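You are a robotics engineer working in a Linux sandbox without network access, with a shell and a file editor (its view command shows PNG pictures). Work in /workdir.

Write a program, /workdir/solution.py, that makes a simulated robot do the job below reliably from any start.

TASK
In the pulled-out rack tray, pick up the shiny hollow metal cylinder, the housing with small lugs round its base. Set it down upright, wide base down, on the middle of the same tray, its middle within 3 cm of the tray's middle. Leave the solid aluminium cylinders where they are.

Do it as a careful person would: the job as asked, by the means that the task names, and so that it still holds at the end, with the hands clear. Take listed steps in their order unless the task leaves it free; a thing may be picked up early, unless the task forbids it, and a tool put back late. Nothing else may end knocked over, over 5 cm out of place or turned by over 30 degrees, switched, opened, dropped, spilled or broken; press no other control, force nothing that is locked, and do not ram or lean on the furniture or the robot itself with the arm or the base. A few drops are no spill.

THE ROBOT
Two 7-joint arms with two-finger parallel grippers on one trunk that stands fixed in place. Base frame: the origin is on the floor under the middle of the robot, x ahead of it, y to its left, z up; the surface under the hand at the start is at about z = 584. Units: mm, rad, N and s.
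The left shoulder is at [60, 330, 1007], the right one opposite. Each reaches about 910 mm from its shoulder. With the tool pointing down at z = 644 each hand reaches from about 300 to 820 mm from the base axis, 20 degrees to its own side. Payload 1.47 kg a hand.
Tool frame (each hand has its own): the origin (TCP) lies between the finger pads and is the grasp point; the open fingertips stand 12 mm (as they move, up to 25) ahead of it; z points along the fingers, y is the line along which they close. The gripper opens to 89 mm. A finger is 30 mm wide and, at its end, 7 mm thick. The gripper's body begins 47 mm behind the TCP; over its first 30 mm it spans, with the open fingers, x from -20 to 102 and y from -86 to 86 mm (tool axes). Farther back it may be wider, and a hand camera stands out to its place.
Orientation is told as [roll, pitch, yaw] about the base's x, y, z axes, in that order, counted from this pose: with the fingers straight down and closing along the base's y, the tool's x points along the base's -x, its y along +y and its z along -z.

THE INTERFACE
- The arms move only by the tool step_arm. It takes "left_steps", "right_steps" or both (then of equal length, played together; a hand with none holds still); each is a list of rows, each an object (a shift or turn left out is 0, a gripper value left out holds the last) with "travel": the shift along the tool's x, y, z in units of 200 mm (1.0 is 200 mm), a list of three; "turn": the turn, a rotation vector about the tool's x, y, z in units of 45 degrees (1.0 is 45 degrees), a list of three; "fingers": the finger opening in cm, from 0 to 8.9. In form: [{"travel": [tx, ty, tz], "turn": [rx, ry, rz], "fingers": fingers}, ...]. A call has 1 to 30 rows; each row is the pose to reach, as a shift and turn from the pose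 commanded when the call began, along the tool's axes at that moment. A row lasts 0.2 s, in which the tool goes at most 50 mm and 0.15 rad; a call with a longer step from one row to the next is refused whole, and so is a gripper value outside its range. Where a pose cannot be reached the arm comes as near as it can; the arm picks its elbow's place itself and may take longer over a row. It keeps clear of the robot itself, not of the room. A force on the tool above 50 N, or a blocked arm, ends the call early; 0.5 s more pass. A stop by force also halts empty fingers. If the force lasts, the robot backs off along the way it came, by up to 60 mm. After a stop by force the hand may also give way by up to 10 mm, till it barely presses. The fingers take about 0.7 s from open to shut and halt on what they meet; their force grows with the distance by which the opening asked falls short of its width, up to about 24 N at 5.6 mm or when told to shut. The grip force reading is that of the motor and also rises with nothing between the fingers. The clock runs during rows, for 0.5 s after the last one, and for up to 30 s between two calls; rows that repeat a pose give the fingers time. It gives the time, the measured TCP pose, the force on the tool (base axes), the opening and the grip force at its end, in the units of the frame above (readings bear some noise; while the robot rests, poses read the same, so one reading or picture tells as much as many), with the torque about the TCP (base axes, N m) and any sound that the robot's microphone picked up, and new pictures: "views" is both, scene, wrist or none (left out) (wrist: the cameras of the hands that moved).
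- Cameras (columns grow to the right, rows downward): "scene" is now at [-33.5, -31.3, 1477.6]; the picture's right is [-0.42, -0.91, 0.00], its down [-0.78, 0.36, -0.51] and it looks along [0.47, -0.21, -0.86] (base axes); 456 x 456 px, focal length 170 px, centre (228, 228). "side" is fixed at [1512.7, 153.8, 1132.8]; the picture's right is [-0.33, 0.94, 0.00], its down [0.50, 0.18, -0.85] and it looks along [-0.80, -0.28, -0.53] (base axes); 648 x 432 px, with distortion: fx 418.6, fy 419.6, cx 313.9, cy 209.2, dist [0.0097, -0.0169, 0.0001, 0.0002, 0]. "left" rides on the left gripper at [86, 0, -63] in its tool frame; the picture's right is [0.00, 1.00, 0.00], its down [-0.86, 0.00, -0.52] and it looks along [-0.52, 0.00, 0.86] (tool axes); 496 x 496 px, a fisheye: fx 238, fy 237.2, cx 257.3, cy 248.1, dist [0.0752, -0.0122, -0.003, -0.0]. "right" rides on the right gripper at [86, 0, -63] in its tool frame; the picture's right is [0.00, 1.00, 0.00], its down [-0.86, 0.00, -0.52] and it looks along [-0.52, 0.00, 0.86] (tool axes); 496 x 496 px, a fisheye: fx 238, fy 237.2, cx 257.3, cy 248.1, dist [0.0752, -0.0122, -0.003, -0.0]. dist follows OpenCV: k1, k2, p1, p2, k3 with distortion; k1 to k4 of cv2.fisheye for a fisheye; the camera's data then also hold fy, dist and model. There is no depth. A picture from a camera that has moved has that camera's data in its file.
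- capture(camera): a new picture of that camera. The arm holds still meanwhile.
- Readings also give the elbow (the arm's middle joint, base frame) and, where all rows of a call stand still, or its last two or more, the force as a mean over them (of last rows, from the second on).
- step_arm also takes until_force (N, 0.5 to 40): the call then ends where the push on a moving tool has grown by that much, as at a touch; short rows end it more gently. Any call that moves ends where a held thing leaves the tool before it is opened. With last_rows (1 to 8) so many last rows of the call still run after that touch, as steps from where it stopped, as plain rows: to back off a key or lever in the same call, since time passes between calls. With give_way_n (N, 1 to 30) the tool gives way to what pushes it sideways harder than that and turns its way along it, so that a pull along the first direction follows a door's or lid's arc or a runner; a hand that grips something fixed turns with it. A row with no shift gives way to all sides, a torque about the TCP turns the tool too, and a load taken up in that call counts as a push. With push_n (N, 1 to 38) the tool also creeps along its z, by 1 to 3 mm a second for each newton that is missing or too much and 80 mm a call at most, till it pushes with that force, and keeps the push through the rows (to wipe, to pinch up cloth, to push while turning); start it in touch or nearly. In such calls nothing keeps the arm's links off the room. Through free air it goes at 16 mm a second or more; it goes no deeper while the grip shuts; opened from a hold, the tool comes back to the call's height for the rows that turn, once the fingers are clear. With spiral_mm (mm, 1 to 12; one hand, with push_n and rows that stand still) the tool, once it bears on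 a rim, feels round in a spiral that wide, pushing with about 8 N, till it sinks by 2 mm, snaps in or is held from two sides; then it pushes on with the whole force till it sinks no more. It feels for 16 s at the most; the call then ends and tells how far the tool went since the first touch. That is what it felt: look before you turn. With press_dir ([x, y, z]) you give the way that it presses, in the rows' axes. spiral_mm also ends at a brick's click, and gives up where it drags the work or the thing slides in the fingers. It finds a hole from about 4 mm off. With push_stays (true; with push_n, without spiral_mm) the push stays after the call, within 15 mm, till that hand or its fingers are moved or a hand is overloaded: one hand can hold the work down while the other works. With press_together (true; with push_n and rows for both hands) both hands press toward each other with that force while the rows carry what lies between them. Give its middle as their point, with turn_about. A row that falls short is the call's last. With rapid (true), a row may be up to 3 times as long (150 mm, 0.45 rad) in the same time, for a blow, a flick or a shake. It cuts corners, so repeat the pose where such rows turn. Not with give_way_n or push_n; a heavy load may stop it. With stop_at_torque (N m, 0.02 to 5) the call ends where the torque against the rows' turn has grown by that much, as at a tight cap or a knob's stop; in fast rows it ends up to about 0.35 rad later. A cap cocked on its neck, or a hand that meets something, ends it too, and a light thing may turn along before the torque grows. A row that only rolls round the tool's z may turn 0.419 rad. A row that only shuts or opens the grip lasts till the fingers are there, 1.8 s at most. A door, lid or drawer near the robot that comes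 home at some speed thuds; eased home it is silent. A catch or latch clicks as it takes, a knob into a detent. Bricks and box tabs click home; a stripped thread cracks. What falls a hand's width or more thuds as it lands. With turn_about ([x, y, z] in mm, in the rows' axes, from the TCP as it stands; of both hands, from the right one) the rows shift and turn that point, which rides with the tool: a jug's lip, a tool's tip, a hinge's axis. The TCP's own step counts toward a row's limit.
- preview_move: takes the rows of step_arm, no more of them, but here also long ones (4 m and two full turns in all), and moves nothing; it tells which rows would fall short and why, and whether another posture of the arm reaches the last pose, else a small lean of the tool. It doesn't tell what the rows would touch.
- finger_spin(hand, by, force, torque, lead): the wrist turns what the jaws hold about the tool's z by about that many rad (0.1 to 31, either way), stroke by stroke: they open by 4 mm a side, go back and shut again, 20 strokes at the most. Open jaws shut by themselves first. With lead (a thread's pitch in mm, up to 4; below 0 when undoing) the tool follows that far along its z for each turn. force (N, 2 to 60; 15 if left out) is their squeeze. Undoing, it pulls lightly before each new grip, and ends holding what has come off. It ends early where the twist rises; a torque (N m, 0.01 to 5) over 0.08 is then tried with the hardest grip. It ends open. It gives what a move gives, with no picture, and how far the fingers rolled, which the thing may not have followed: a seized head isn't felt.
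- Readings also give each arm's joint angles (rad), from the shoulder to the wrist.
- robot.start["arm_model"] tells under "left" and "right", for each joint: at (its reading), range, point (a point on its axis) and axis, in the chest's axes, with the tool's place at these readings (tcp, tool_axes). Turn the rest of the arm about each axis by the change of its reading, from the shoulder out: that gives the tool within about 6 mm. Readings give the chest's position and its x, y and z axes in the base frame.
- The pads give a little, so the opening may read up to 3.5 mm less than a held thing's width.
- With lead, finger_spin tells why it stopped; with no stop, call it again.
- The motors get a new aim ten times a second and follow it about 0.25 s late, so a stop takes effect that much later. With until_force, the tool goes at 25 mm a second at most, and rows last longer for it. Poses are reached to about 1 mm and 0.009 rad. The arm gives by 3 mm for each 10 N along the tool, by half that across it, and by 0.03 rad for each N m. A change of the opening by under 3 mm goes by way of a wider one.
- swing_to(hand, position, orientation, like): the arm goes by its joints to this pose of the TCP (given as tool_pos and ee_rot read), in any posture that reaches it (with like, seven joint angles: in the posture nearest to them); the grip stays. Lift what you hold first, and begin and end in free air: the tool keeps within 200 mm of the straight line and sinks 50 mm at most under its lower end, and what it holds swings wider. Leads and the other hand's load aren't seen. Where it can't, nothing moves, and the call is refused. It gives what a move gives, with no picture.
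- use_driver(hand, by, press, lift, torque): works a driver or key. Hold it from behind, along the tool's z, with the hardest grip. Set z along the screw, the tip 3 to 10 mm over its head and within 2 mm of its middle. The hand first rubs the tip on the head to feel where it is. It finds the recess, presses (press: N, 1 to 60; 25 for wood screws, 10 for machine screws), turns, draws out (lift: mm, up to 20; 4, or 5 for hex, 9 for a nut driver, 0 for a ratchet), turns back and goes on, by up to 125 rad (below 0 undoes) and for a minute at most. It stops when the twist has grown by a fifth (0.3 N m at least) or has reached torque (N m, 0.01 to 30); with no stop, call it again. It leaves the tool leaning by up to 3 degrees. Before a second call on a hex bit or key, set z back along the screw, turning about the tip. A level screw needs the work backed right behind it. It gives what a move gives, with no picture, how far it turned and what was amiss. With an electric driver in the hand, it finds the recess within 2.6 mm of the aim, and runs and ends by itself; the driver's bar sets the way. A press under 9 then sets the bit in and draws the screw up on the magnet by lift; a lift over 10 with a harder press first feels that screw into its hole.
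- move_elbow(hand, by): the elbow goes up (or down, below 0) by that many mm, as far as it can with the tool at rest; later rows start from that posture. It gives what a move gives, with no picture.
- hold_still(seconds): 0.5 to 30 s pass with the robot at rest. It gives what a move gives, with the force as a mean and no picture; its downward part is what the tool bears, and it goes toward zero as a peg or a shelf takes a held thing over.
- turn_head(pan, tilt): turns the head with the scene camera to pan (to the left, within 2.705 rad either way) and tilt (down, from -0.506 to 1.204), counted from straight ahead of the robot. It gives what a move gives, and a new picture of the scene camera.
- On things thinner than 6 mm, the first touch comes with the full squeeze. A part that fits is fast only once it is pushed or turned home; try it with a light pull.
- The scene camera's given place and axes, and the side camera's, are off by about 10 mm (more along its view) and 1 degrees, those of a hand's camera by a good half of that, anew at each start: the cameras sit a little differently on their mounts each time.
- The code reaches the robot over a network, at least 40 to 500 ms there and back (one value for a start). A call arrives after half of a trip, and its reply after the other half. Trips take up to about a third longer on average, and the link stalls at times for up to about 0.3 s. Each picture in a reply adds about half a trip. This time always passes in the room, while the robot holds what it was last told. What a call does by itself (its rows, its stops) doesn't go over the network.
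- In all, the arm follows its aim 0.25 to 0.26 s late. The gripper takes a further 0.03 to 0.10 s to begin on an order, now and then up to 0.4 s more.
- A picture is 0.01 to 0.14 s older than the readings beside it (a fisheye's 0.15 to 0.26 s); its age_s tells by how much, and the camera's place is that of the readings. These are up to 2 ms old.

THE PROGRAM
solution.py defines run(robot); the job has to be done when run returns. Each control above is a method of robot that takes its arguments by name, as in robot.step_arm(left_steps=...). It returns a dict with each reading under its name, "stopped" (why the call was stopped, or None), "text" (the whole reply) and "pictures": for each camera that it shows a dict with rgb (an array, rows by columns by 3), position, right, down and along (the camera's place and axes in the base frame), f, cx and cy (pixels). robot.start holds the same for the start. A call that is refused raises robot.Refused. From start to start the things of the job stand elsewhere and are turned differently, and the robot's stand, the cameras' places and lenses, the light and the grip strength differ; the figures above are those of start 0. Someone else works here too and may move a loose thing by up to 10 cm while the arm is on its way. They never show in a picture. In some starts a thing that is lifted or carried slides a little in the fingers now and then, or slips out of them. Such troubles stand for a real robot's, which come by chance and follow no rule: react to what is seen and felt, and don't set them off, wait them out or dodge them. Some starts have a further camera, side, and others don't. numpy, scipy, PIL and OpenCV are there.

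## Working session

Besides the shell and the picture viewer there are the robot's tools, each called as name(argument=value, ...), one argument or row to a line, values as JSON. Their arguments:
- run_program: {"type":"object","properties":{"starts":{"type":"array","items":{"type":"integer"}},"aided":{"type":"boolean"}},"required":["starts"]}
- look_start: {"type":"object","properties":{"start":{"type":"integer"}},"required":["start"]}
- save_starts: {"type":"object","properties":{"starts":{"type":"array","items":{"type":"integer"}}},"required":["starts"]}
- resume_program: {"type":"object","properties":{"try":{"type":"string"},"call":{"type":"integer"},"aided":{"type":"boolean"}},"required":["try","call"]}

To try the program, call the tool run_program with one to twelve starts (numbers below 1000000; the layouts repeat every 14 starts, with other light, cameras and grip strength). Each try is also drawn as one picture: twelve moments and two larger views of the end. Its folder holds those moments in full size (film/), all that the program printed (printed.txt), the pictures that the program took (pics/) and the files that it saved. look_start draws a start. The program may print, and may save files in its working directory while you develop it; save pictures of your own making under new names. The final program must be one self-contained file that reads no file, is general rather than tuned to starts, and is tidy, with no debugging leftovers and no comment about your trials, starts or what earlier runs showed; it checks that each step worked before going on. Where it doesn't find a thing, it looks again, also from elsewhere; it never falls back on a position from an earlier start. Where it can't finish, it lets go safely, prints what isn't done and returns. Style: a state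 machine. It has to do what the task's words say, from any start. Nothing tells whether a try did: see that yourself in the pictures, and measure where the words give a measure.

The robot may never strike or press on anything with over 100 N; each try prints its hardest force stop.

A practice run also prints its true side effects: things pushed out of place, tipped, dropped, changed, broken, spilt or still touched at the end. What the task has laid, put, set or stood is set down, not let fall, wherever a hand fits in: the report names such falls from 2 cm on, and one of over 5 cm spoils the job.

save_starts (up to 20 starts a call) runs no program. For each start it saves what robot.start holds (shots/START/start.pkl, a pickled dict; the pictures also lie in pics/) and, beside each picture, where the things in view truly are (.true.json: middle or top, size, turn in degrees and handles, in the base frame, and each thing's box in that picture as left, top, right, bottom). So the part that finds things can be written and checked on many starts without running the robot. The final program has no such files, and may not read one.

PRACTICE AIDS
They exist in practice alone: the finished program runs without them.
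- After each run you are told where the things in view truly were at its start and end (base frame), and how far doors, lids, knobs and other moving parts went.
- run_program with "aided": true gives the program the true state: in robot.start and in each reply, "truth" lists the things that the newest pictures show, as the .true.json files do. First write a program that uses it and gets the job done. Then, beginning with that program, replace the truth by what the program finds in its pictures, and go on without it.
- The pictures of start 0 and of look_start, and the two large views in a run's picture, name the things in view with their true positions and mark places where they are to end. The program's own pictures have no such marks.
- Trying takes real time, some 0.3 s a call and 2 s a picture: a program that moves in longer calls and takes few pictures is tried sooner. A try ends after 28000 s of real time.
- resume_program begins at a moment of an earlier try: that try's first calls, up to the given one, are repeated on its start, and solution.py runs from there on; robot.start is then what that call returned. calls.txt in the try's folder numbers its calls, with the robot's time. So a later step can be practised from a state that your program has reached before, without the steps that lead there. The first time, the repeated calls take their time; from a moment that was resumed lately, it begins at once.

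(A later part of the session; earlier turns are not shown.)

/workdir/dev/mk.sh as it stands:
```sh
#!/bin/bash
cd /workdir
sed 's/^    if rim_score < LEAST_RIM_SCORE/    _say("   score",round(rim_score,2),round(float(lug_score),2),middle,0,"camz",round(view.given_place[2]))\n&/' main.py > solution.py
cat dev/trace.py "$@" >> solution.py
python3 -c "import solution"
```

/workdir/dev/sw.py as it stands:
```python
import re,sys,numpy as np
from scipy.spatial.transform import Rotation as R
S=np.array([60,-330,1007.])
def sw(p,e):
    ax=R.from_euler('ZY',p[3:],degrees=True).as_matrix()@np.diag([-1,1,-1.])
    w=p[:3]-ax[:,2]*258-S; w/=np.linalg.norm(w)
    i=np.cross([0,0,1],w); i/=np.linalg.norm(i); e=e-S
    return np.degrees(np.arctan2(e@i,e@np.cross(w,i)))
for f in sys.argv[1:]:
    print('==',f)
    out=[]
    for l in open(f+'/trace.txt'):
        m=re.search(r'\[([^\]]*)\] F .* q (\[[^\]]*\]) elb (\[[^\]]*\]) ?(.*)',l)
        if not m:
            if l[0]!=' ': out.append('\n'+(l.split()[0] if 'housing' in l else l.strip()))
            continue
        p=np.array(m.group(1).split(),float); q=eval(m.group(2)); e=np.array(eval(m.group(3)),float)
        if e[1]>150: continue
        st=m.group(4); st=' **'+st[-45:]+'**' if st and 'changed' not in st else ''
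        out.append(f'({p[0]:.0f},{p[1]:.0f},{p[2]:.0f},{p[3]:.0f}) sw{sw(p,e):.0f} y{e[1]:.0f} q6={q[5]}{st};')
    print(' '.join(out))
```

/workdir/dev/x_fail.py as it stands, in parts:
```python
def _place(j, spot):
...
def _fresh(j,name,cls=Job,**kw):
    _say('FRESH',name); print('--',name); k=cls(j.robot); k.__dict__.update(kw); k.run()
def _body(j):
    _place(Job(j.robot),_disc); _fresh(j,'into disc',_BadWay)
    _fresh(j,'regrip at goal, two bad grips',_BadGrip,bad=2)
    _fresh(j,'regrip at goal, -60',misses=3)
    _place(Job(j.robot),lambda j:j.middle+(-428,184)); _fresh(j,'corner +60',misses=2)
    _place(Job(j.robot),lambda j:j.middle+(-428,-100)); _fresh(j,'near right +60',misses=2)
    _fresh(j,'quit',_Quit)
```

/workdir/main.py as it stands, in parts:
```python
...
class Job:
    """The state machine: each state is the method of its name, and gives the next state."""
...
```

```bash
cd /workdir && cat dev/x_spots.py dev/x_fail.py dev/trace.py dev/held.py
```

```text
def _place(j, spot):
    j.park(); j.tuck(); st=j.survey()
    j.goal=np.array(spot(j),float); _say('PLACE AT',j.goal); print('place at',j.goal)
    for _ in range(60):
        try: st=getattr(j,st.name.lower())()
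        except Lost as e: j.trouble=e; st=State.RECOVER
        except Setback as e:
            print('   placing:',e); j.make_safe()
            if np.linalg.norm(j.hand.pose[:2]-j.goal)<130: return
            st=State.SEARCH
        if st is State.CHECK: return
def _disc(j):
    xs=np.arange(j.middle[0]-380,j.middle[0]+200); y=j.middle[1]+182
    r=j.grid.sample(j.room,np.c_[xs,np.full(len(xs),y)])
    return (xs[np.argmax(r<25)]-42,y)
def _body(j):
    spots=[lambda j:j.middle+(-430,40),lambda j:j.middle+(-428,184),lambda j:(330,j.middle[1]-138),
           lambda j:(500,j.middle[1]-138),lambda j:(580,j.middle[1]-138),_disc]
    for sp in spots:
        _place(Job(j.robot),sp)
        _say('FRESH JOB')
        Job(j.robot).run()


def _place(j, spot):
    j.park(); j.tuck(); st=j.survey()
    j.goal=np.array(spot(j),float); _say('PLACE AT',j.goal); print('place at',j.goal)
    for _ in range(60):
        try: st=getattr(j,st.name.lower())()
        except Lost as e: j.trouble=e; st=State.RECOVER
        except Setback as e:
            print('   placing:',e); j.make_safe()
            if np.linalg.norm(j.hand.pose[:2]-j.goal)<130: return
            st=State.SEARCH
        if st is State.CHECK: return
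def _disc(j):
    xs=np.arange(j.middle[0]-380,j.middle[0]+200); y=j.middle[1]+182
    r=j.grid.sample(j.room,np.c_[xs,np.full(len(xs),y)])
    return (xs[np.argmax(r<25)]-42,y)
class _BadGrip(Job):
    n=0
    def grip(self):
        self.n+=1
        if self.n<=self.bad: self.housing.middle=self.housing.middle+16*heading(self.hand.pose[3]+90*(-1)**self.n)
        return Job.grip(self)
class _BadWay(Job):
    n=0
    def carry(self):
        self.n+=1
        if self.n==1: self.room=self.room*0+500; self.goal=self.hand.pose[:2]+(200,-60)
        return Job.carry(self)
class _Quit(Job):
    def set_down(self): raise Impossible("the test says so")
def _fresh(j,name,cls=Job,**kw):
    _say('FRESH',name); print('--',name); k=cls(j.robot); k.__dict__.update(kw); k.run()
def _body(j):
    _place(Job(j.robot),_disc); _fresh(j,'into disc',_BadWay)
    _fresh(j,'regrip at goal, two bad grips',_BadGrip,bad=2)
    _fresh(j,'regrip at goal, -60',misses=3)
    _place(Job(j.robot),lambda j:j.middle+(-428,184)); _fresh(j,'corner +60',misses=2)
    _place(Job(j.robot),lambda j:j.middle+(-428,-100)); _fresh(j,'near right +60',misses=2)
    _fresh(j,'quit',_Quit)


# ---- practice-only tracing
import pickle as _pk
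_LOG=[]; _T=[]; _STATE=['']
def _say(*a): _T.append(' '.join(str(x) for x in a))
np.set_printoptions(precision=1,suppress=True,linewidth=200)
_play=Hand.play
def _p(self,rows,**o):
    r=_play(self,rows,**o); l=self.reply; h=self.side
    _say('  ',l['t'],len(rows),','.join(o),self.pose,'F',l[h+'_ft_force'],'open',l[h+'_opening'],l[h+'_finger_force'],'q',np.round(l[h+'_joint angles'],2).tolist(),'elb',np.round(l[h+'_elbow']).astype(int).tolist(),(l['stopped'] or '')[:110])
    if 'truth' in self.robot.start and self.aside and _STATE[0] in ('LIFT','CARRY','SET_DOWN','RECOVER'):
        for o in self.robot.capture(camera='right')['truth']:
            if 'housing' in o['name']: _say('      true off',np.array(o['centre'])-self.pose[:3]+(0,0,GRIP_HEIGHT-28),'tilt',o['tilt'],'foot',o['foot_top_z'][0],'T',l[h+'_ft_torque'])
    return r
Hand.play=_p
_look=Job.look
def _l(self):
    v=_look(self); _LOG.append(dict(pic=v.lens,pose=self.hand.pose)); return v
Job.look=_l
for _s in State:
    if _s is State.END: continue
    def _w(f,n):
        def g(self):
            _STATE[0]=n; _say(n,'housing',self.housing,'middle',self.middle,'z',round(self.mat_z,1)); return f(self)
        return g
    setattr(Job,_s.name.lower(),_w(getattr(Job,_s.name.lower()),_s.name))
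def _body(j): j.run()
def run(robot):
    j=Job(robot)
    try: _body(j)
    finally:
        open('trace.txt','w').write('\n'.join(_T)+'\n')
        _pk.dump(dict(views=_LOG,mount=j.mount,z=j.mat_z,middle=j.middle),open('log.pkl','wb'))
_tp=Hand.take_posture
def _t2(self,q):
    _tp(self,q); l=self.reply; h=self.side
    _say('  ',l['t'],0,'swing',self.pose,'F',l[h+'_ft_force'],'open',l[h+'_opening'],l[h+'_finger_force'],'q',np.round(l[h+'_joint angles'],2).tolist(),'elb',np.round(l[h+'_elbow']).astype(int).tolist(),(l['stopped'] or '')[:70])
Hand.take_posture=_t2
import re,sys,numpy as np
sys.argv,files=sys.argv[:1],sys.argv[1:]
sys.path.insert(0,'dev')
from sw import sw
for f in files:
    st=None; out=[]; sws=[]; q6=[]; q4=[]; sc=[]
    for l in open(f+'/trace.txt'):
        if l[0]!=' ':
            st=l.split()[0]
            if st in('GRIP',): out.append('\n  ')
            if st in('GRIP','LIFT','CARRY','SET_DOWN','RECOVER'): out.append(st[:4])
            if st=='FRESH': out.append('\n '+l.strip())
            continue
        m=re.search(r'true off \[([^\]]*)\] tilt (\d+)',l)
        if m: out.append('<%s t%s>'%(','.join('%.0f'%float(x) for x in m.group(1).split()),m.group(2))); continue
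        m=re.match(r'\s+score (\S+) (\S+)',l)
        if m:
            if st in('AIM','CHECK','SEARCH'): sc.append((float(m.group(1)),float(m.group(2))))
            continue
        m=re.search(r'\[([^\]]*)\] F (\[[^\]]*\]) open (\S+) (\S+) q (\[[^\]]*\]) elb (\[[^\]]*\]) ?(.*)',l)
        if not m: continue
        p=np.array(m.group(1).split(),float); q=eval(m.group(5)); e=np.array(eval(m.group(6)),float); F=eval(m.group(2))
        if e[1]>150 or st=='TUCK': continue
        sws.append(sw(p,e)); q6.append(q[5]); q4.append(q[3]); s=m.group(7)
        if st in('GRIP','LIFT','CARRY','SET_DOWN','RECOVER') and float(m.group(3))<80 and p[2]<720:
            if st=='GRIP' and float(m.group(3))<25: out.append('l%.0f z%.1f f%s'%(p[4],p[2]-584,m.group(4)))
            out.append('%s(%.0f)'%(m.group(3),F[2]))
        if s: out.append('OUT' if 'left the tool' in s else '!' if 'changed' in s else '**'+s[25:]+'**')
    print(f[5:],'sw %.0f..%.0f q6>=%.2f q4 %.2f..%.2f'%(min(sws),max(sws),min(q6),min(q4),max(q4)),'scores>=',np.min(sc,0) if sc else '',' '.join(out))
```

```bash
cd /workdir && sed -n 335,378p main.py
```

```text
        cost += np.linalg.norm(corners - end, axis=1) * np.mean(1 + (lack / 5) ** 2, axis=0)
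    way = np.array([start, corners[np.argmin(cost)], goal])
    return subdivide(way, np.linalg.norm(np.diff(way, axis=0), axis=1) / WAY_STEP)


def easy_yaw(xy):
    """The yaw at which the leaning hand points inward when near the shoulder, outward when far.

    That keeps the wrist from straightening close in, and adds reach far out.
    """
    x, y = xy - SHOULDER
    return np.degrees(np.arctan2(y, x)) + np.interp(np.hypot(x, y), (440, 610), (25, 175))


def lean_to_reach(*spots):
    """The least lean at which the arm reaches all of these spots with ease."""
    distances = np.linalg.norm(np.array(spots) - SHOULDER, axis=1)
    return np.interp(distances, (250, 350, 680, 790), (17, 0, 0, 25)).max()


# ---------------------------------------------------------------- the hand

class Hand:
    """One gripper. A pose is [x, y, z, yaw, lean] of the grip point, near the fingertips.

    The lean is a turn about the closing line that raises the camera, so the pads stay upright.
    For a pinch on the housing's wall the grip point is set aside, onto the housing's axis.
    """

    def __init__(self, robot, side):
        self.robot, self.side, self.reply = robot, side, robot.start
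        self.aside = 0.0

    def reading(self, name):
        return np.asarray(self.reply[f"{self.side}_{name}"], float)

    @property
    def grip_point(self):
        return np.array([0.0, self.aside, GRIP_POINT_AHEAD])

    @property
    def axes(self):
        return Rotation.from_euler("xyz", self.reading("ee_rot")).as_matrix() @ TOOL_DOWN
```

```bash
cd /workdir && sed -i 's/self.housing.middle=self.housing.middle+16/self.housing=self.housing+13/' dev/x_fail.py && dev/mk.sh dev/x_spots.py && echo ok
```

```text
ok
```

run_program(
  starts=[0,11],
)

```text
start 0: the program ran to its end; ended at 885 s after 386 calls; force stops 0; side effects: none; picture: runs/016_start0/film.png
truly, at the start (base frame, mm): machined housing middle [312.0, -247.0, 612.0], turned 148.0 degrees; upper middle rack tray top [700.0, -298.0, 584.0], turned 180.0 degrees; 89 x 160 mm aluminium billet middle [504.0, -640.0, 841.0], turned -160.0 degrees; 120 x 57 mm aluminium disc middle [646.0, -104.0, 612.0], turned -175.0 degrees; plywood offcut middle [409.0, -668.0, 977.0], turned 180.0 degrees; upper middle rack drawer middle [700.0, -306.0, 576.0], slid to 527.0 (shut 0.0, open 527.0)
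truly, at the end (base frame, mm): machined housing middle [700.0, -295.0, 612.0], turned -57.0 degrees; upper middle rack tray top [700.0, -298.0, 584.0], turned 180.0 degrees; upper middle rack drawer middle [700.0, -306.0, 576.0], slid to 526.8 (shut 0.0, open 527.0); 120 x 57 mm aluminium disc middle [646.0, -104.0, 612.0], turned -175.0 degrees; 114 x 57 mm aluminium disc middle [1006.0, -364.0, 612.0], turned -70.0 degrees; 90 x 90 mm aluminium billet middle [981.0, -102.0, 629.0], turned -140.0 degrees; 89 x 160 mm aluminium billet middle [504.0, -640.0, 841.0], turned -160.0 degrees; upper middle drawer runner middle [700.0, -604.0, 563.0], slid to 263.4 (shut 0.0, open 266.0); plywood offcut middle [409.0, -668.0, 977.0], turned 180.0 degrees
truly, parts that move: upper middle rack drawer slides from 0 (shut) to 527 (open) mm: 527 at the start, 526.8 to 527 on the way, 526.8 at the end; upper middle drawer runner slides from 0 (shut) to 266 (open) mm: 263.5 at the start, 263.4 to 263.5 on the way, 263.4 at the end; top rack drawer slides from 0 (shut) to 527 (open) mm: 0 at the start, 0 to 0 on the way, -0 at the end
place at [ 266.8 -256.8]
Done: the housing stands upright, 3 mm from the tray's middle.
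place at [ 268.7 -113.2]
Done: the housing stands upright, 4 mm from the tray's middle.
place at [ 330.  -435.9]
Done: the housing stands upright, 1 mm from the tray's middle.
place at [ 500.  -434.8]
Done: the housing stands upright, 1 mm from the tray's middle.
place at [ 580.  -435.9]
   placing: the hand was stopped on its way to the middle
Done: the housing stands upright, 2 mm from the tray's middle.
place at [ 518.4 -115.2]
Done: the housing stands upright, 0 mm from the tray's middle.

start 11: the program ran to its end; ended at 977 s after 394 calls; force stops 0; side effects: none; picture: runs/016_start11/film.png
truly, at the start (base frame, mm): machined housing middle [424.0, -112.0, 612.0], turned -79.0 degrees; upper middle rack tray top [800.0, -248.0, 584.0], turned -180.0 degrees; 120 x 57 mm aluminium disc middle [658.0, -54.0, 612.0], turned -175.0 degrees; 89 x 160 mm aluminium billet middle [604.0, -590.0, 841.0], turned -160.0 degrees; plywood offcut middle [509.0, -618.0, 977.0], turned -180.0 degrees
truly, at the end (base frame, mm): machined housing middle [798.0, -245.0, 612.0], turned -5.0 degrees; upper middle rack tray top [800.0, -248.0, 584.0], turned -180.0 degrees; upper middle rack drawer middle [800.0, -256.0, 576.0], slid to 527.0 (shut 0.0, open 527.0); 114 x 57 mm aluminium disc middle [1018.0, -313.0, 612.0], turned -70.0 degrees; 120 x 57 mm aluminium disc middle [658.0, -54.0, 612.0], turned -175.0 degrees; 89 x 160 mm aluminium billet middle [604.0, -590.0, 841.0], turned -160.0 degrees; 90 x 90 mm aluminium billet middle [1081.0, -51.0, 629.0], turned -140.0 degrees; upper middle drawer runner middle [800.0, -554.0, 563.0], slid to 263.5 (shut 0.0, open 266.0); plywood offcut middle [509.0, -618.0, 977.0], turned -180.0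 degrees
truly, parts that move: upper middle rack drawer slides from 0 (shut) to 527 (open) mm: 527 at the start, 527 to 527 on the way, 527 at the end; upper middle drawer runner slides from 0 (shut) to 266 (open) mm: 263.5 at the start, 263.5 to 263.5 on the way, 263.5 at the end
place at [ 365.2 -206.1]
Done: the housing stands upright, 1 mm from the tray's middle.
place at [368.9 -62.1]
Done: the housing stands upright, 1 mm from the tray's middle.
place at [ 330.  -384.4]
   placing: the hand was stopped on its way to the middle
Done: the housing stands upright, 3 mm from the tray's middle.
place at [ 500.  -384.3]
Done: the housing stands upright, 1 mm from the tray's middle.
place at [ 580.  -384.4]
Done: the housing stands upright, 2 mm from the tray's middle.
place at [531.1 -64.5]
Done: the housing stands upright, 1 mm from the tray's middle.
```

```bash
cd /workdir && python3 dev/held.py runs/016_*; grep -n "changed" runs/016_*/trace.txt | grep -v "until_force \[ *[0-9.]* *-[0-9.]* *63[0-9]" | cut -c1-330 | head -20
```

```text
016_start0 sw 18..61 q6>=0.26 q4 1.31..2.87 scores>= [0.51 0.41] 
   GRIP 29.8(0) 29.8(0) l17 z56.1 f24.0 12.5(1) LIFT 11.9(-4) CARR 11.9(-4) 11.9(-5) SET_ 11.9(-4) ! 11.9(3) 30.2(-1) 
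 FRESH JOB 
   GRIP 29.7(0) 29.7(1) l17 z53.9 f24.2 13.1(2) LIFT 13.1(-5) CARR 13.1(-4) 13.1(-5) 13.1(-4) 13.1(-5) SET_ 13.1(-2) ! 13.1(3) 30.0(-1) 
   GRIP 30.4(-1) 30.4(0) l8 z55.1 f23.9 12.6(0) LIFT 11.7(-4) CARR 11.7(-4) 11.7(-5) 11.7(-5) 11.7(-4) 11.7(-4) SET_ 11.7(-3) ! 11.7(0) 29.7(0) 
 FRESH JOB 
   GRIP 30.3(0) 30.3(-0) l8 z53.8 f24.3 13.0(1) LIFT 11.9(-5) CARR 11.9(-5) 11.9(-4) 11.9(-4) 11.9(-4) SET_ 11.9(-3) ! 11.9(1) 29.7(-0) 
   GRIP 29.6(-0) 29.6(0) l10 z53.3 f23.8 13.2(-0) LIFT 13.2(-4) CARR 13.2(-4) 13.2(-4) 13.2(-4) 13.2(-5) SET_ 11.7(-4) ! 11.7(1) 29.6(-0) 
 FRESH JOB 
   GRIP 29.6(0) 29.6(1) l10 z54.9 f23.5 12.7(2) LIFT 12.7(-4) CARR 12.7(-5) 12.7(-4) 12.7(-4) 12.4(-4) SET_ 12.4(-2) ! 12.4(2) 30.6(-1) 
   GRIP 29.7(1) 29.7(0) l0 z53.9 f23.8 12.0(-0) LIFT 12.0(-4) CARR 12.0(-4) 12.0(-5) 12.0(-5) SET_ 12.0(-2) ! 12.0(3) 29.6(-0) 
 FRESH JOB 
   GRIP 30.0(-0) 30.0(-0) l-0 z54.0 f23.7 11.4(1) LIFT 11.4(-5) CARR 11.4(-5) 11.4(-5) 12.1(-5) SET_ 11.7(-3) 11.7(2) 29.4(1) 
   GRIP 30.4(0) 30.4(-0) l-0 z53.7 f24.1 11.9(1) LIFT 11.9(-5) CARR 11.9(-4) 11.9(-6) ! 11.9(-5) 11.9(-3) ! 11.9(3) 29.8(-0) 
 FRESH JOB 
   GRIP 29.5(0) 29.5(-0) l-0 z53.6 f23.8 12.6(1) LIFT 11.9(-4) CARR 11.9(-4) 11.9(-4) SET_ 11.9(-3) ! 11.9(4) 30.2(0) 
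   GRIP 30.3(0) 30.3(-1) l-0 z53.5 f24.0 12.1(1) LIFT 12.1(-4) CARR 12.1(-5) 12.1(-5) 12.1(-5) 12.1(-4) SET_ 12.1(-2) ! 12.1(0) 29.2(-0) 
 FRESH JOB 
   GRIP 30.3(-1) 30.3(-0) l0 z55.7 f23.5 11.7(1) LIFT 11.7(-5) CARR 11.7(-5) 11.7(-4) 11.7(-5) SET_ 11.7(-4) ! 11.7(1) 30.5(-0)
016_start11 sw 27..67 q6>=0.34 q4 0.87..2.65 scores>= [0.44 0.3 ] 
   GRIP 29.4(1) 29.4(-0) l4 z55.3 f28.0 12.5(2) LIFT 12.5(-5) CARR 12.5(-5) 12.5(-4) SET_ 12.5(-3) ! 12.5(3) 30.1(-0) 
 FRESH JOB 
   GRIP 29.6(1) 29.6(-0) l14 z54.0 f27.8 13.7(1) LIFT 13.6(-4) CARR 13.6(-5) 13.6(-5) 13.6(-5) 13.6(-5) SET_ 13.6(-3) ! 13.6(4) 29.9(-0) 
   GRIP 29.4(1) 29.4(1) l14 z54.9 f28.7 13.4(0) LIFT 13.4(-5) CARR 13.4(-5) 13.4(-5) 13.4(-4) 13.4(-5) 13.4(-4) SET_ 13.4(-3) ! 13.4(1) 29.6(0) 
 FRESH JOB 
   GRIP 30.4(1) 30.4(0) l13 z56.0 f28.0 13.0(1) LIFT 13.0(-5) CARR 13.0(-5) 13.0(-5) 13.0(-4) 13.0(-4) 13.0(-4) SET_ 13.0(-4) ! 13.0(2) 30.3(-0) 
   GRIP 29.5(-0) 29.5(0) l14 z53.6 f27.4 13.6(-0) LIFT 13.6(-4) CARR 13.6(-5) 13.6(-4) 13.6(-5) 13.6(-5) 13.6(-5) ! 13.6(-5) 13.6(-4) ! 13.6(4) 30.0(-0) 
 FRESH JOB 
   GRIP 29.8(-1) 29.8(1) l14 z54.6 f28.2 13.1(-1) LIFT 13.1(-5) CARR 13.1(-4) 13.1(-6) 13.1(-4) 13.1(-5) SET_ 12.6(-2) ! 12.6(2) 29.5(-1) 
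   GRIP 30.7(0) 30.7(-1) l14 z54.0 f28.3 13.1(0) LIFT 13.1(-5) CARR 13.1(-5) 13.1(-5) 13.1(-4) SET_ 13.1(-2) ! 13.1(2) 30.1(0) 
 FRESH JOB 
   GRIP 29.6(0) 29.6(-0) l14 z54.1 f27.6 13.1(2) LIFT 13.1(-5) CARR 13.1(-6) 13.1(-4) 13.1(-5) SET_ 13.1(-2) ! 13.1(2) 30.0(-0) 
   GRIP 29.5(0) 29.5(-0) l14 z54.5 f28.0 13.5(1) LIFT 13.2(-4) CARR 13.2(-5) 13.2(-5) 13.2(-5) SET_ 13.2(-4) ! 13.2(3) 30.3(-0) 
 FRESH JOB 
   GRIP 29.7(0) 29.7(0) l14 z55.8 f27.8 12.9(2) LIFT 12.7(-4) CARR 12.7(-4) 12.7(-5) 12.7(-4) SET_ 12.7(-2) ! 12.7(2) 29.6(-0) 
   GRIP 30.5(0) 30.5(-0) l14 z53.0 f27.9 13.7(0) LIFT 13.7(-5) CARR 13.7(-4) 13.7(-5) 13.7(-3) 13.7(-4) 13.7(-5) SET_ 13.7(-2) ! 13.7(2) 30.5(-0) 
 FRESH JOB 
   GRIP 29.8(0) 29.8(0) l14 z53.6 f28.1 13.5(0) LIFT 13.5(-5) CARR 13.5(-4) 13.5(-5) 13.5(-5) 13.5(-4) SET_ 13.5(-3) ! 13.5(1) 30.1(-1)
runs/016_start0/trace.txt:38:   58.4 20 until_force [ 264.8 -256.7  640.7   44.7   17. ] F [-1.3, -1.0, -3.9] open 11.9 23.9 q [-1.44, -0.95, 2.18, 2.66, 1.34, 0.78, 1.83] elb [71, -76, 1154] stopped in row 16 (right hand): the force on the tool changed by as much as was asked; the commanded pose now 
runs/016_start0/trace.txt:121:   220.1 20 until_force [ 269.8 -113.8  641.4   71.3    8.2] F [0.3, 1.1, -2.9] open 11.7 23.9 q [-1.06, -0.79, 2.28, 2.58, 1.34, 0.6, 1.9] elb [-17, -111, 1190] stopped in row 17 (right hand): the force on the tool changed by as much as was asked; the commanded pose now 
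runs/016_start0/trace.txt:203:   375.6 20 until_force [ 330.1 -435.3  640.3    3.2    9.9] F [0.1, 0.3, -4.1] open 11.7 23.7 q [-2.02, -1.0, 2.12, 2.58, 1.46, 0.86, 1.9] elb [216, -116, 1141] stopped in row 16 (right hand): the force on the tool changed by as much as was asked; the commanded pose now 
runs/016_start0/trace.txt:360:   653.8 10 until_force [ 581.1 -432.2  674.6   94.6   -0.8] F [0.5, 0.4, -5.8] open 11.9 23.5 q [-2.51, -0.93, 2.27, 2.0, 1.09, 0.78, 0.57] elb [290, -212, 1154] stopped in row 9 (right hand): the force on the tool changed by as much as was asked; the commanded pose now l
runs/016_start0/trace.txt:479:   875.0 19 until_force [ 699.  -295.   640.   178.1    0. ] F [0.1, 0.4, -3.7] open 11.7 24.0 q [-2.63, -1.24, 2.4, 1.33, 0.93, 0.93, -0.42] elb [327, -218, 1066] stopped in row 17 (right hand): the force on the tool changed by as much as was asked; the commanded pose now 
runs/016_start11/trace.txt:38:   64.4 21 until_force [ 364.7 -206.9  640.    47.1    3.6] F [0.0, 0.3, -2.8] open 12.5 27.4 q [-1.4, -0.92, 2.19, 2.53, 1.52, 0.72, 1.79] elb [61, -75, 1161] stopped in row 18 (right hand): the force on the tool changed by as much as was asked; the commanded pose now 
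runs/016_start11/trace.txt:161:   311.7 20 until_force [ 795.8 -244.5  640.1  181.6   13.4] F [1.3, 0.0, -3.8] open 13.0 27.8 q [-2.61, -1.48, 2.33, 0.88, 1.02, 0.85, -0.22] elb [335, -214, 996] stopped in row 19 (right hand): the force on the tool changed by as much as was asked; the commanded pose now 
runs/016_start11/trace.txt:203:   397.9 8 until_force [ 333.8 -384.9  676.4   14.1   13.6] F [0.4, -0.4, -4.7] open 13.6 27.8 q [-1.72, -0.96, 1.97, 2.62, 1.27, 0.93, 2.0] elb [147, -86, 1158] stopped in row 8 (right hand): the force on the tool changed by as much as was asked; the commanded pose now l
runs/016_start11/trace.txt:404:   789.3 20 until_force [ 797.1 -244.1  640.5  181.5   14.1] F [0.5, 0.2, -2.1] open 12.7 27.7 q [-2.73, -1.4, 2.5, 0.97, 0.87, 0.75, -0.3] elb [342, -241, 1019] stopped in row 18 (right hand): the force on the tool changed by as much as was asked; the commanded pose now 
```

View /workdir/runs/016_start11/film.png

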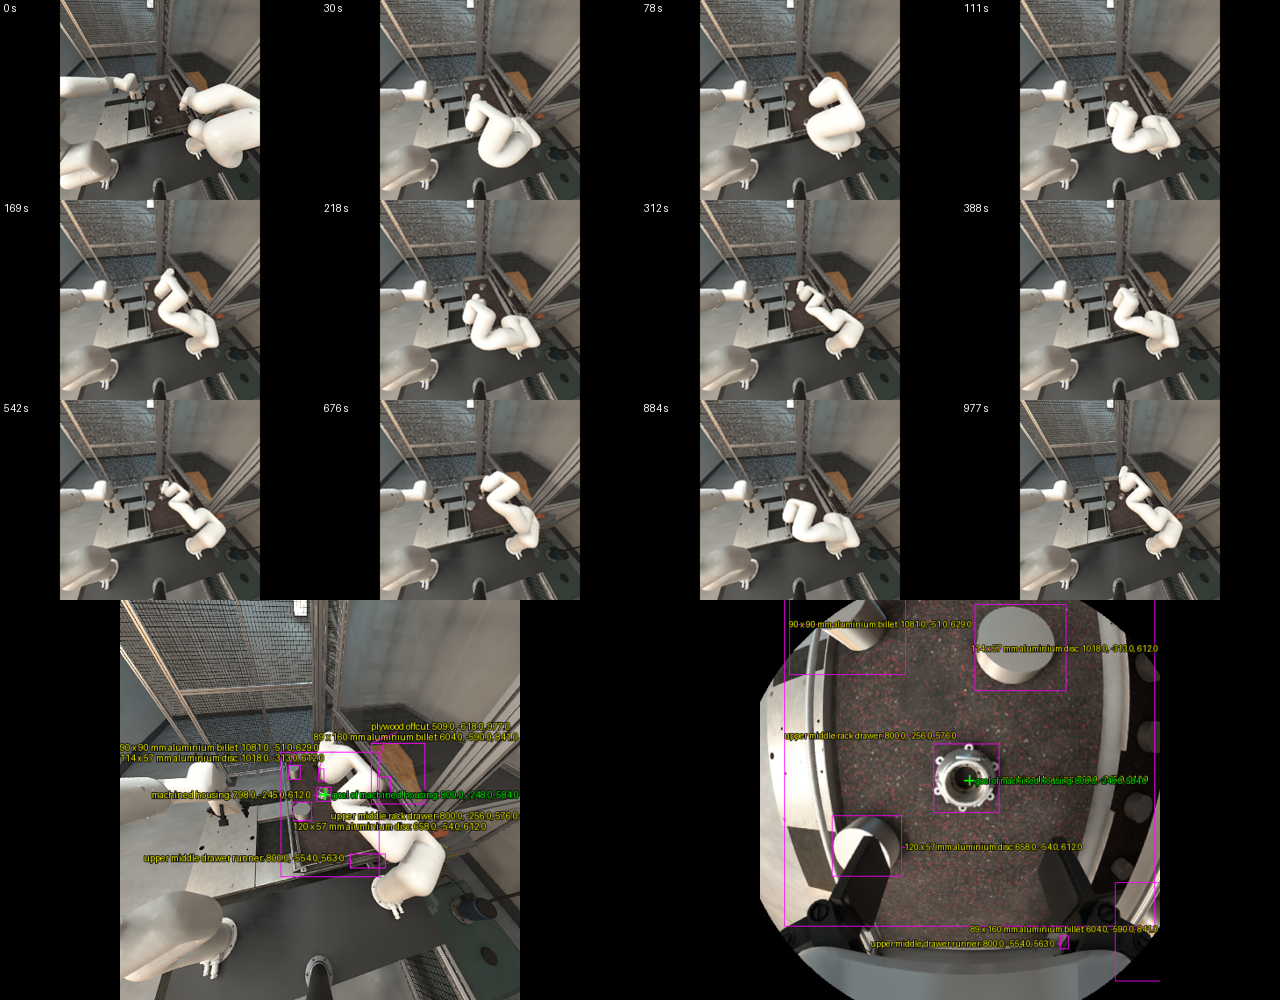

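```bash
cd /workdir && python3 - <<'E'
s=open('dev/x_fail.py').read()
s=s[:s.index('def _body')]+'''def _body(j):
    _place(Job(j.robot),_disc); _fresh(j,'into disc',_BadWay)
    _fresh(j,'regrip at goal, two bad grips',_BadGrip,bad=2)
    _fresh(j,'regrip at goal, -25',misses=3)
    _place(Job(j.robot),lambda j:j.middle+(-428,184)); _fresh(j,'corner +25',misses=2)
    _place(Job(j.robot),lambda j:j.middle+(-428,184)); _fresh(j,'corner -25',misses=3)
    _place(Job(j.robot),lambda j:j.middle+(-428,-60)); _fresh(j,'near right +25',misses=2)
    _place(Job(j.robot),lambda j:j.middle+(-428,-60)); _fresh(j,'near right -25',misses=3)
    _fresh(j,'quit',_Quit)
'''
open('dev/x_fail.py','w').write(s)
E
dev/mk.sh dev/x_fail.py && echo ok
```

```text
ok
```

run_program(
  starts=[0,8],
)

```text
start 0: the program ran to its end; ended at 1140 s after 502 calls; force stops 0; side effects: none; picture: runs/017_start0/film.png
truly, at the start (base frame, mm): machined housing middle [312.0, -247.0, 612.0], turned 148.0 degrees; upper middle rack tray top [700.0, -298.0, 584.0], turned 180.0 degrees; 89 x 160 mm aluminium billet middle [504.0, -640.0, 841.0], turned -160.0 degrees; 120 x 57 mm aluminium disc middle [646.0, -104.0, 612.0], turned -175.0 degrees; plywood offcut middle [409.0, -668.0, 977.0], turned 180.0 degrees; upper middle rack drawer middle [700.0, -306.0, 576.0], slid to 527.0 (shut 0.0, open 527.0)
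truly, at the end (base frame, mm): machined housing middle [697.0, -297.0, 612.0], turned -82.0 degrees; upper middle rack tray top [700.0, -298.0, 584.0], turned 180.0 degrees; upper middle rack drawer middle [700.0, -306.0, 576.0], slid to 527.0 (shut 0.0, open 527.0); 120 x 57 mm aluminium disc middle [646.0, -104.0, 612.0], turned -175.0 degrees; upper middle drawer runner middle [700.0, -604.0, 563.0], slid to 263.5 (shut 0.0, open 266.0); 114 x 57 mm aluminium disc middle [1006.0, -363.0, 612.0], turned -70.0 degrees; 89 x 160 mm aluminium billet middle [504.0, -640.0, 841.0], turned -160.0 degrees; 90 x 90 mm aluminium billet middle [981.0, -101.0, 629.0], turned -140.0 degrees
truly, parts that move: upper middle rack drawer slides from 0 (shut) to 527 (open) mm: 527 at the start, 527 to 527 on the way, 527 at the end; upper middle drawer runner slides from 0 (shut) to 266 (open) mm: 263.5 at the start, 263.5 to 263.5 on the way, 263.5 at the end
place at [ 521.4 -114.7]
-- into disc
Trying again, because the hand was stopped on its way to the middle.
Done: the housing stands upright, 1 mm from the tray's middle.
-- regrip at goal, two bad grips
Trying again, because a finger met something on the way down.
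Trying again, because a finger met something on the way down.
Done: the housing stands upright, 2 mm from the tray's middle.
-- regrip at goal, -25
Done: the housing stands upright, 1 mm from the tray's middle.
place at [ 269.8 -113.4]
-- corner +25
Done: the housing stands upright, 2 mm from the tray's middle.
place at [ 269.8 -113.2]
-- corner -25
Done: the housing stands upright, 1 mm from the tray's middle.
place at [ 269.2 -356.3]
-- near right +25
Trying again, because the right hand fell short of its aim.
Done: the housing stands upright, 2 mm from the tray's middle.
place at [ 269.5 -357.1]
-- near right -25
Done: the housing stands upright, 2 mm from the tray's middle.
-- quit
Not done: the housing is not set on the tray's middle, because the test says so.

start 8: the program ran to its end; ended at 1115 s after 489 calls; force stops 0; side effects: none; picture: runs/017_start8/film.png
truly, at the start (base frame, mm): machined housing middle [523.0, -250.0, 612.0], turned -136.0 degrees; upper middle rack tray top [800.0, -298.0, 584.0], turned 180.0 degrees; 120 x 57 mm aluminium disc middle [765.0, -104.0, 612.0], turned -175.0 degrees; plywood offcut middle [509.0, -668.0, 977.0], turned 180.0 degrees; 89 x 160 mm aluminium billet middle [604.0, -640.0, 841.0], turned -160.0 degrees
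truly, at the end (base frame, mm): machined housing middle [795.0, -298.0, 612.0], turned -15.0 degrees; upper middle rack tray top [800.0, -298.0, 584.0], turned 180.0 degrees; upper middle rack drawer middle [800.0, -306.0, 576.0], slid to 526.9 (shut 0.0, open 527.0); 120 x 57 mm aluminium disc middle [765.0, -104.0, 612.0], turned -175.0 degrees; upper middle drawer runner middle [800.0, -604.0, 563.0], slid to 263.4 (shut 0.0, open 266.0); 114 x 57 mm aluminium disc middle [1125.0, -364.0, 612.0], turned -70.0 degrees; 89 x 160 mm aluminium billet middle [604.0, -640.0, 841.0], turned -160.0 degrees; 90 x 90 mm aluminium billet middle [1081.0, -102.0, 629.0], turned -140.0 degrees
truly, parts that move: upper middle rack drawer slides from 0 (shut) to 527 (open) mm: 527 at the start, 526.9 to 527 on the way, 526.9 at the end; upper middle drawer runner slides from 0 (shut) to 266 (open) mm: 263.5 at the start, 263.4 to 263.5 on the way, 263.4 at the end
place at [ 637.  -116.1]
-- into disc
Trying again, because the hand was stopped on its way to the middle.
Done: the housing stands upright, 2 mm from the tray's middle.
-- regrip at goal, two bad grips
Trying again, because a finger met something on the way down.
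Trying again, because a finger met something on the way down.
Done: the housing stands upright, 3 mm from the tray's middle.
-- regrip at goal, -25
Done: the housing stands upright, 1 mm from the tray's middle.
place at [ 366.2 -113.5]
-- corner +25
Done: the housing stands upright, 2 mm from the tray's middle.
place at [ 366.8 -113.7]
-- corner -25
Done: the housing stands upright, 1 mm from the tray's middle.
place at [ 366.4 -357.1]
-- near right +25
Done: the housing stands upright, 2 mm from the tray's middle.
place at [ 367.3 -357.1]
-- near right -25
Done: the housing stands upright, 3 mm from the tray's middle.
-- quit
Not done: the housing is not set on the tray's middle, because the test says so.
```

```bash
cd /workdir && awk '/FRESH near right \+25/{f=1} f' runs/017_start0/trace.txt | sed -n 14,50p | cut -c1-260; dev/mk.sh && echo built
```

```text
   843.2 4  [ 429.6 -299.6  864.5    9.8   -0.1] F [0.5, -0.2, 1.2] open 88.8 0.0 q [-1.3, -0.77, 1.29, 2.47, 0.84, 1.11, 2.4] elb [55, -129, 1225] 
   846.6 13  [ 699.3 -284.4  861.9   10.4  -19.8] F [-0.8, 0.2, 0.2] open 88.8 0.0 q [-2.15, -0.87, 1.97, 1.76, 1.14, 0.89, 2.35] elb [231, -160, 1180] 
   850.7 16  [ 690.6 -290.   821.8   95.8   -2. ] F [-1.3, 0.5, -0.5] open 88.8 0.1 q [-2.47, -0.93, 2.21, 1.41, 0.8, 1.2, 1.1] elb [284, -206, 1159] 
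   854.3 15  [ 679.9 -287.3  783.4  175.    15.1] F [0.0, 0.7, -0.2] open 88.8 0.0 q [-2.44, -0.72, 2.45, 1.83, 0.7, 0.56, -0.28] elb [248, -210, 1202] 
   858.5 17  [ 499.2 -300.9  803.9   80.2   15.4] F [-0.5, -0.1, -0.6] open 88.8 0.1 q [-1.67, -0.85, 1.77, 2.22, 0.73, 0.96, 1.39] elb [132, -107, 1193] 
   score 0.6 0.7 [ 265.7 -356.4] 0 camz 852
   score 0.63 0.65 [ 264.7 -356.3] 0 camz 938
   score 0.21 0.1 [805.5   1.9] 0 camz 902
   score 0.16 0.12 [579.1  19.8] 0 camz 877
   score 0.77 0.44 [ 266.  -356.3] 0 camz 897
AIM housing [ 266.  -356.3] middle [ 696.7 -298. ] z 583.9
   864.2 12  [ 264.3 -355.3  734.4   42.7   16.8] F [1.1, 1.0, 0.6] open 88.8 0.1 q [-2.27, 0.2, 2.19, 2.94, -0.65, 0.64, 2.94] elb [78, -379, 1299] 
   score 0.48 0.58 [ 265.3 -356.3] 0 camz 829
   866.4 7  [ 267.4 -356.5  677.6   42.6   16.9] F [0.4, -0.3, 0.1] open 88.8 0.0 q [-2.34, -0.26, 2.45, 2.93, -0.05, 0.25, 2.56] elb [163, -272, 1278] 
   score 0.58 0.47 [ 265.1 -355.6] 0 camz 773
GRIP housing [ 265.1 -355.6] middle [ 696.7 -298. ] z 583.9
   868.4 3  [ 267.4 -356.4  677.6   42.6   16.9] F [-0.8, 0.6, 0.2] open 29.4 0.0 q [-2.34, -0.26, 2.45, 2.93, -0.05, 0.25, 2.56] elb [163, -272, 1278] 
   872.8 19 until_force [ 265.1 -355.5  637.7   42.6   16.9] F [-0.7, -0.1, 0.4] open 29.4 0.1 q [-2.65, -0.48, 2.73, 2.83, 0.1, 0.1, 2.4] elb [228, -264, 1241] 
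   874.2 3  [ 265.4 -355.5  637.7   42.4   16.7] F [0.5, -0.9, 2.0] open 13.1 23.9 q [-2.65, -0.48, 2.73, 2.83, 0.1, 0.1, 2.4] elb [228, -264, 1241] 
LIFT housing [ 265.1 -355.6] middle [ 696.7 -298. ] z 583.9
   876.6 8  [ 263.8 -355.1  675.6   42.6   17. ] F [-0.3, 0.7, -4.2] open 13.1 23.9 q [-2.45, -0.3, 2.48, 2.88, -0.03, 0.25, 2.46] elb [176, -272, 1276] 
CARRY housing [ 265.1 -355.6] middle [ 696.7 -298. ] z 583.9
   882.1 9 until_force [ 373.5 -343.6  674.1   41.    16.9] F [-0.2, -0.6, -4.6] open 13.1 23.7 q [-2.56, -0.48, 2.61, 2.5, 0.14, 0.46, 2.37] elb [220, -257, 1242] 
   887.6 9 until_force [ 484.8 -326.4  675.4   37.9   17.1] F [-0.4, -0.3, -4.1] open 13.1 24.2 q [-2.54, -0.73, 2.57, 2.07, 0.32, 0.73, 2.31] elb [264, -225, 1199] 
   893.8 15 until_force [ 585.3 -313.3  674.1  111.5   17. ] F [-0.4, 0.1, -5.3] open 13.1 23.6 q [-2.58, -0.8, 2.7, 1.94, 0.05, 0.41, 1.4] elb [274, -219, 1177] 
   898.6 15 until_force [ 696.5 -296.9  673.5  178.5   17. ] F [0.6, 0.3, -4.5] open 13.1 24.3 q [-2.77, -0.89, 2.88, 1.74, 0.49, 0.26, -0.2] elb [306, -245, 1151] 
SET_DOWN housing [ 265.1 -355.6] middle [ 696.7 -298. ] z 583.9
   902.9 20 until_force [ 697.8 -295.9  638.2  178.1   16.8] F [-0.5, -0.4, -3.4] open 13.1 23.9 q [-2.56, -1.08, 2.65, 1.63, 0.99, 0.37, -0.48] elb [307, -194, 1106] stopped in row 18 (right hand): the force on the tool changed by as much as was asked; the co
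   904.7 6 push_n,press_dir [ 698.  -296.1  638.1  178.1   16.7] F [2.5, -0.3, 1.8] open 13.1 23.5 q [-2.56, -1.08, 2.65, 1.62, 0.99, 0.37, -0.48] elb [305, -196, 1104] 
   907.4 3  [ 697.4 -295.9  638.1  178.1   16.7] F [-0.1, -0.1, 0.9] open 30.0 0.1 q [-2.56, -1.08, 2.65, 1.63, 0.99, 0.37, -0.48] elb [306, -197, 1107] 
   909.7 9  [ 698.8 -294.8  730.   178.1   16.7] F [-0.4, 0.0, -0.6] open 30.0 0.0 q [-2.44, -0.9, 2.48, 1.72, 0.9, 0.51, -0.41] elb [275, -186, 1159] 
   911.7 3  [ 700.1 -264.3  730.   178.    16.9] F [0.2, 0.1, 0.3] open 88.2 0.1 q [-2.44, -0.89, 2.49, 1.73, 0.91, 0.51, -0.42] elb [275, -191, 1159] 
CHECK housing [ 265.1 -355.6] middle [ 696.7 -298. ] z 583.9
   913.7 7  [ 696.1 -299.3  826.4  178.2   16.7] F [-0.2, 1.3, 0.2] open 88.2 0.0 q [-2.39, -0.71, 2.33, 1.78, 0.75, 0.66, -0.38] elb [241, -210, 1207] 
   score 0.58 0.67 [ 697.9 -296.6] 0 camz 921
PARK housing None middle None z 584.0
   916.5 4  [479.8 259.9 890.6  -0.1   0. ] F [-0.6, -0.7, 0.4] open 88.7 0.0 q [0.02, -0.06, 0.14, 2.31, 0.01, 0.89, -2.99] elb [94, 323, 1303] 
built
```

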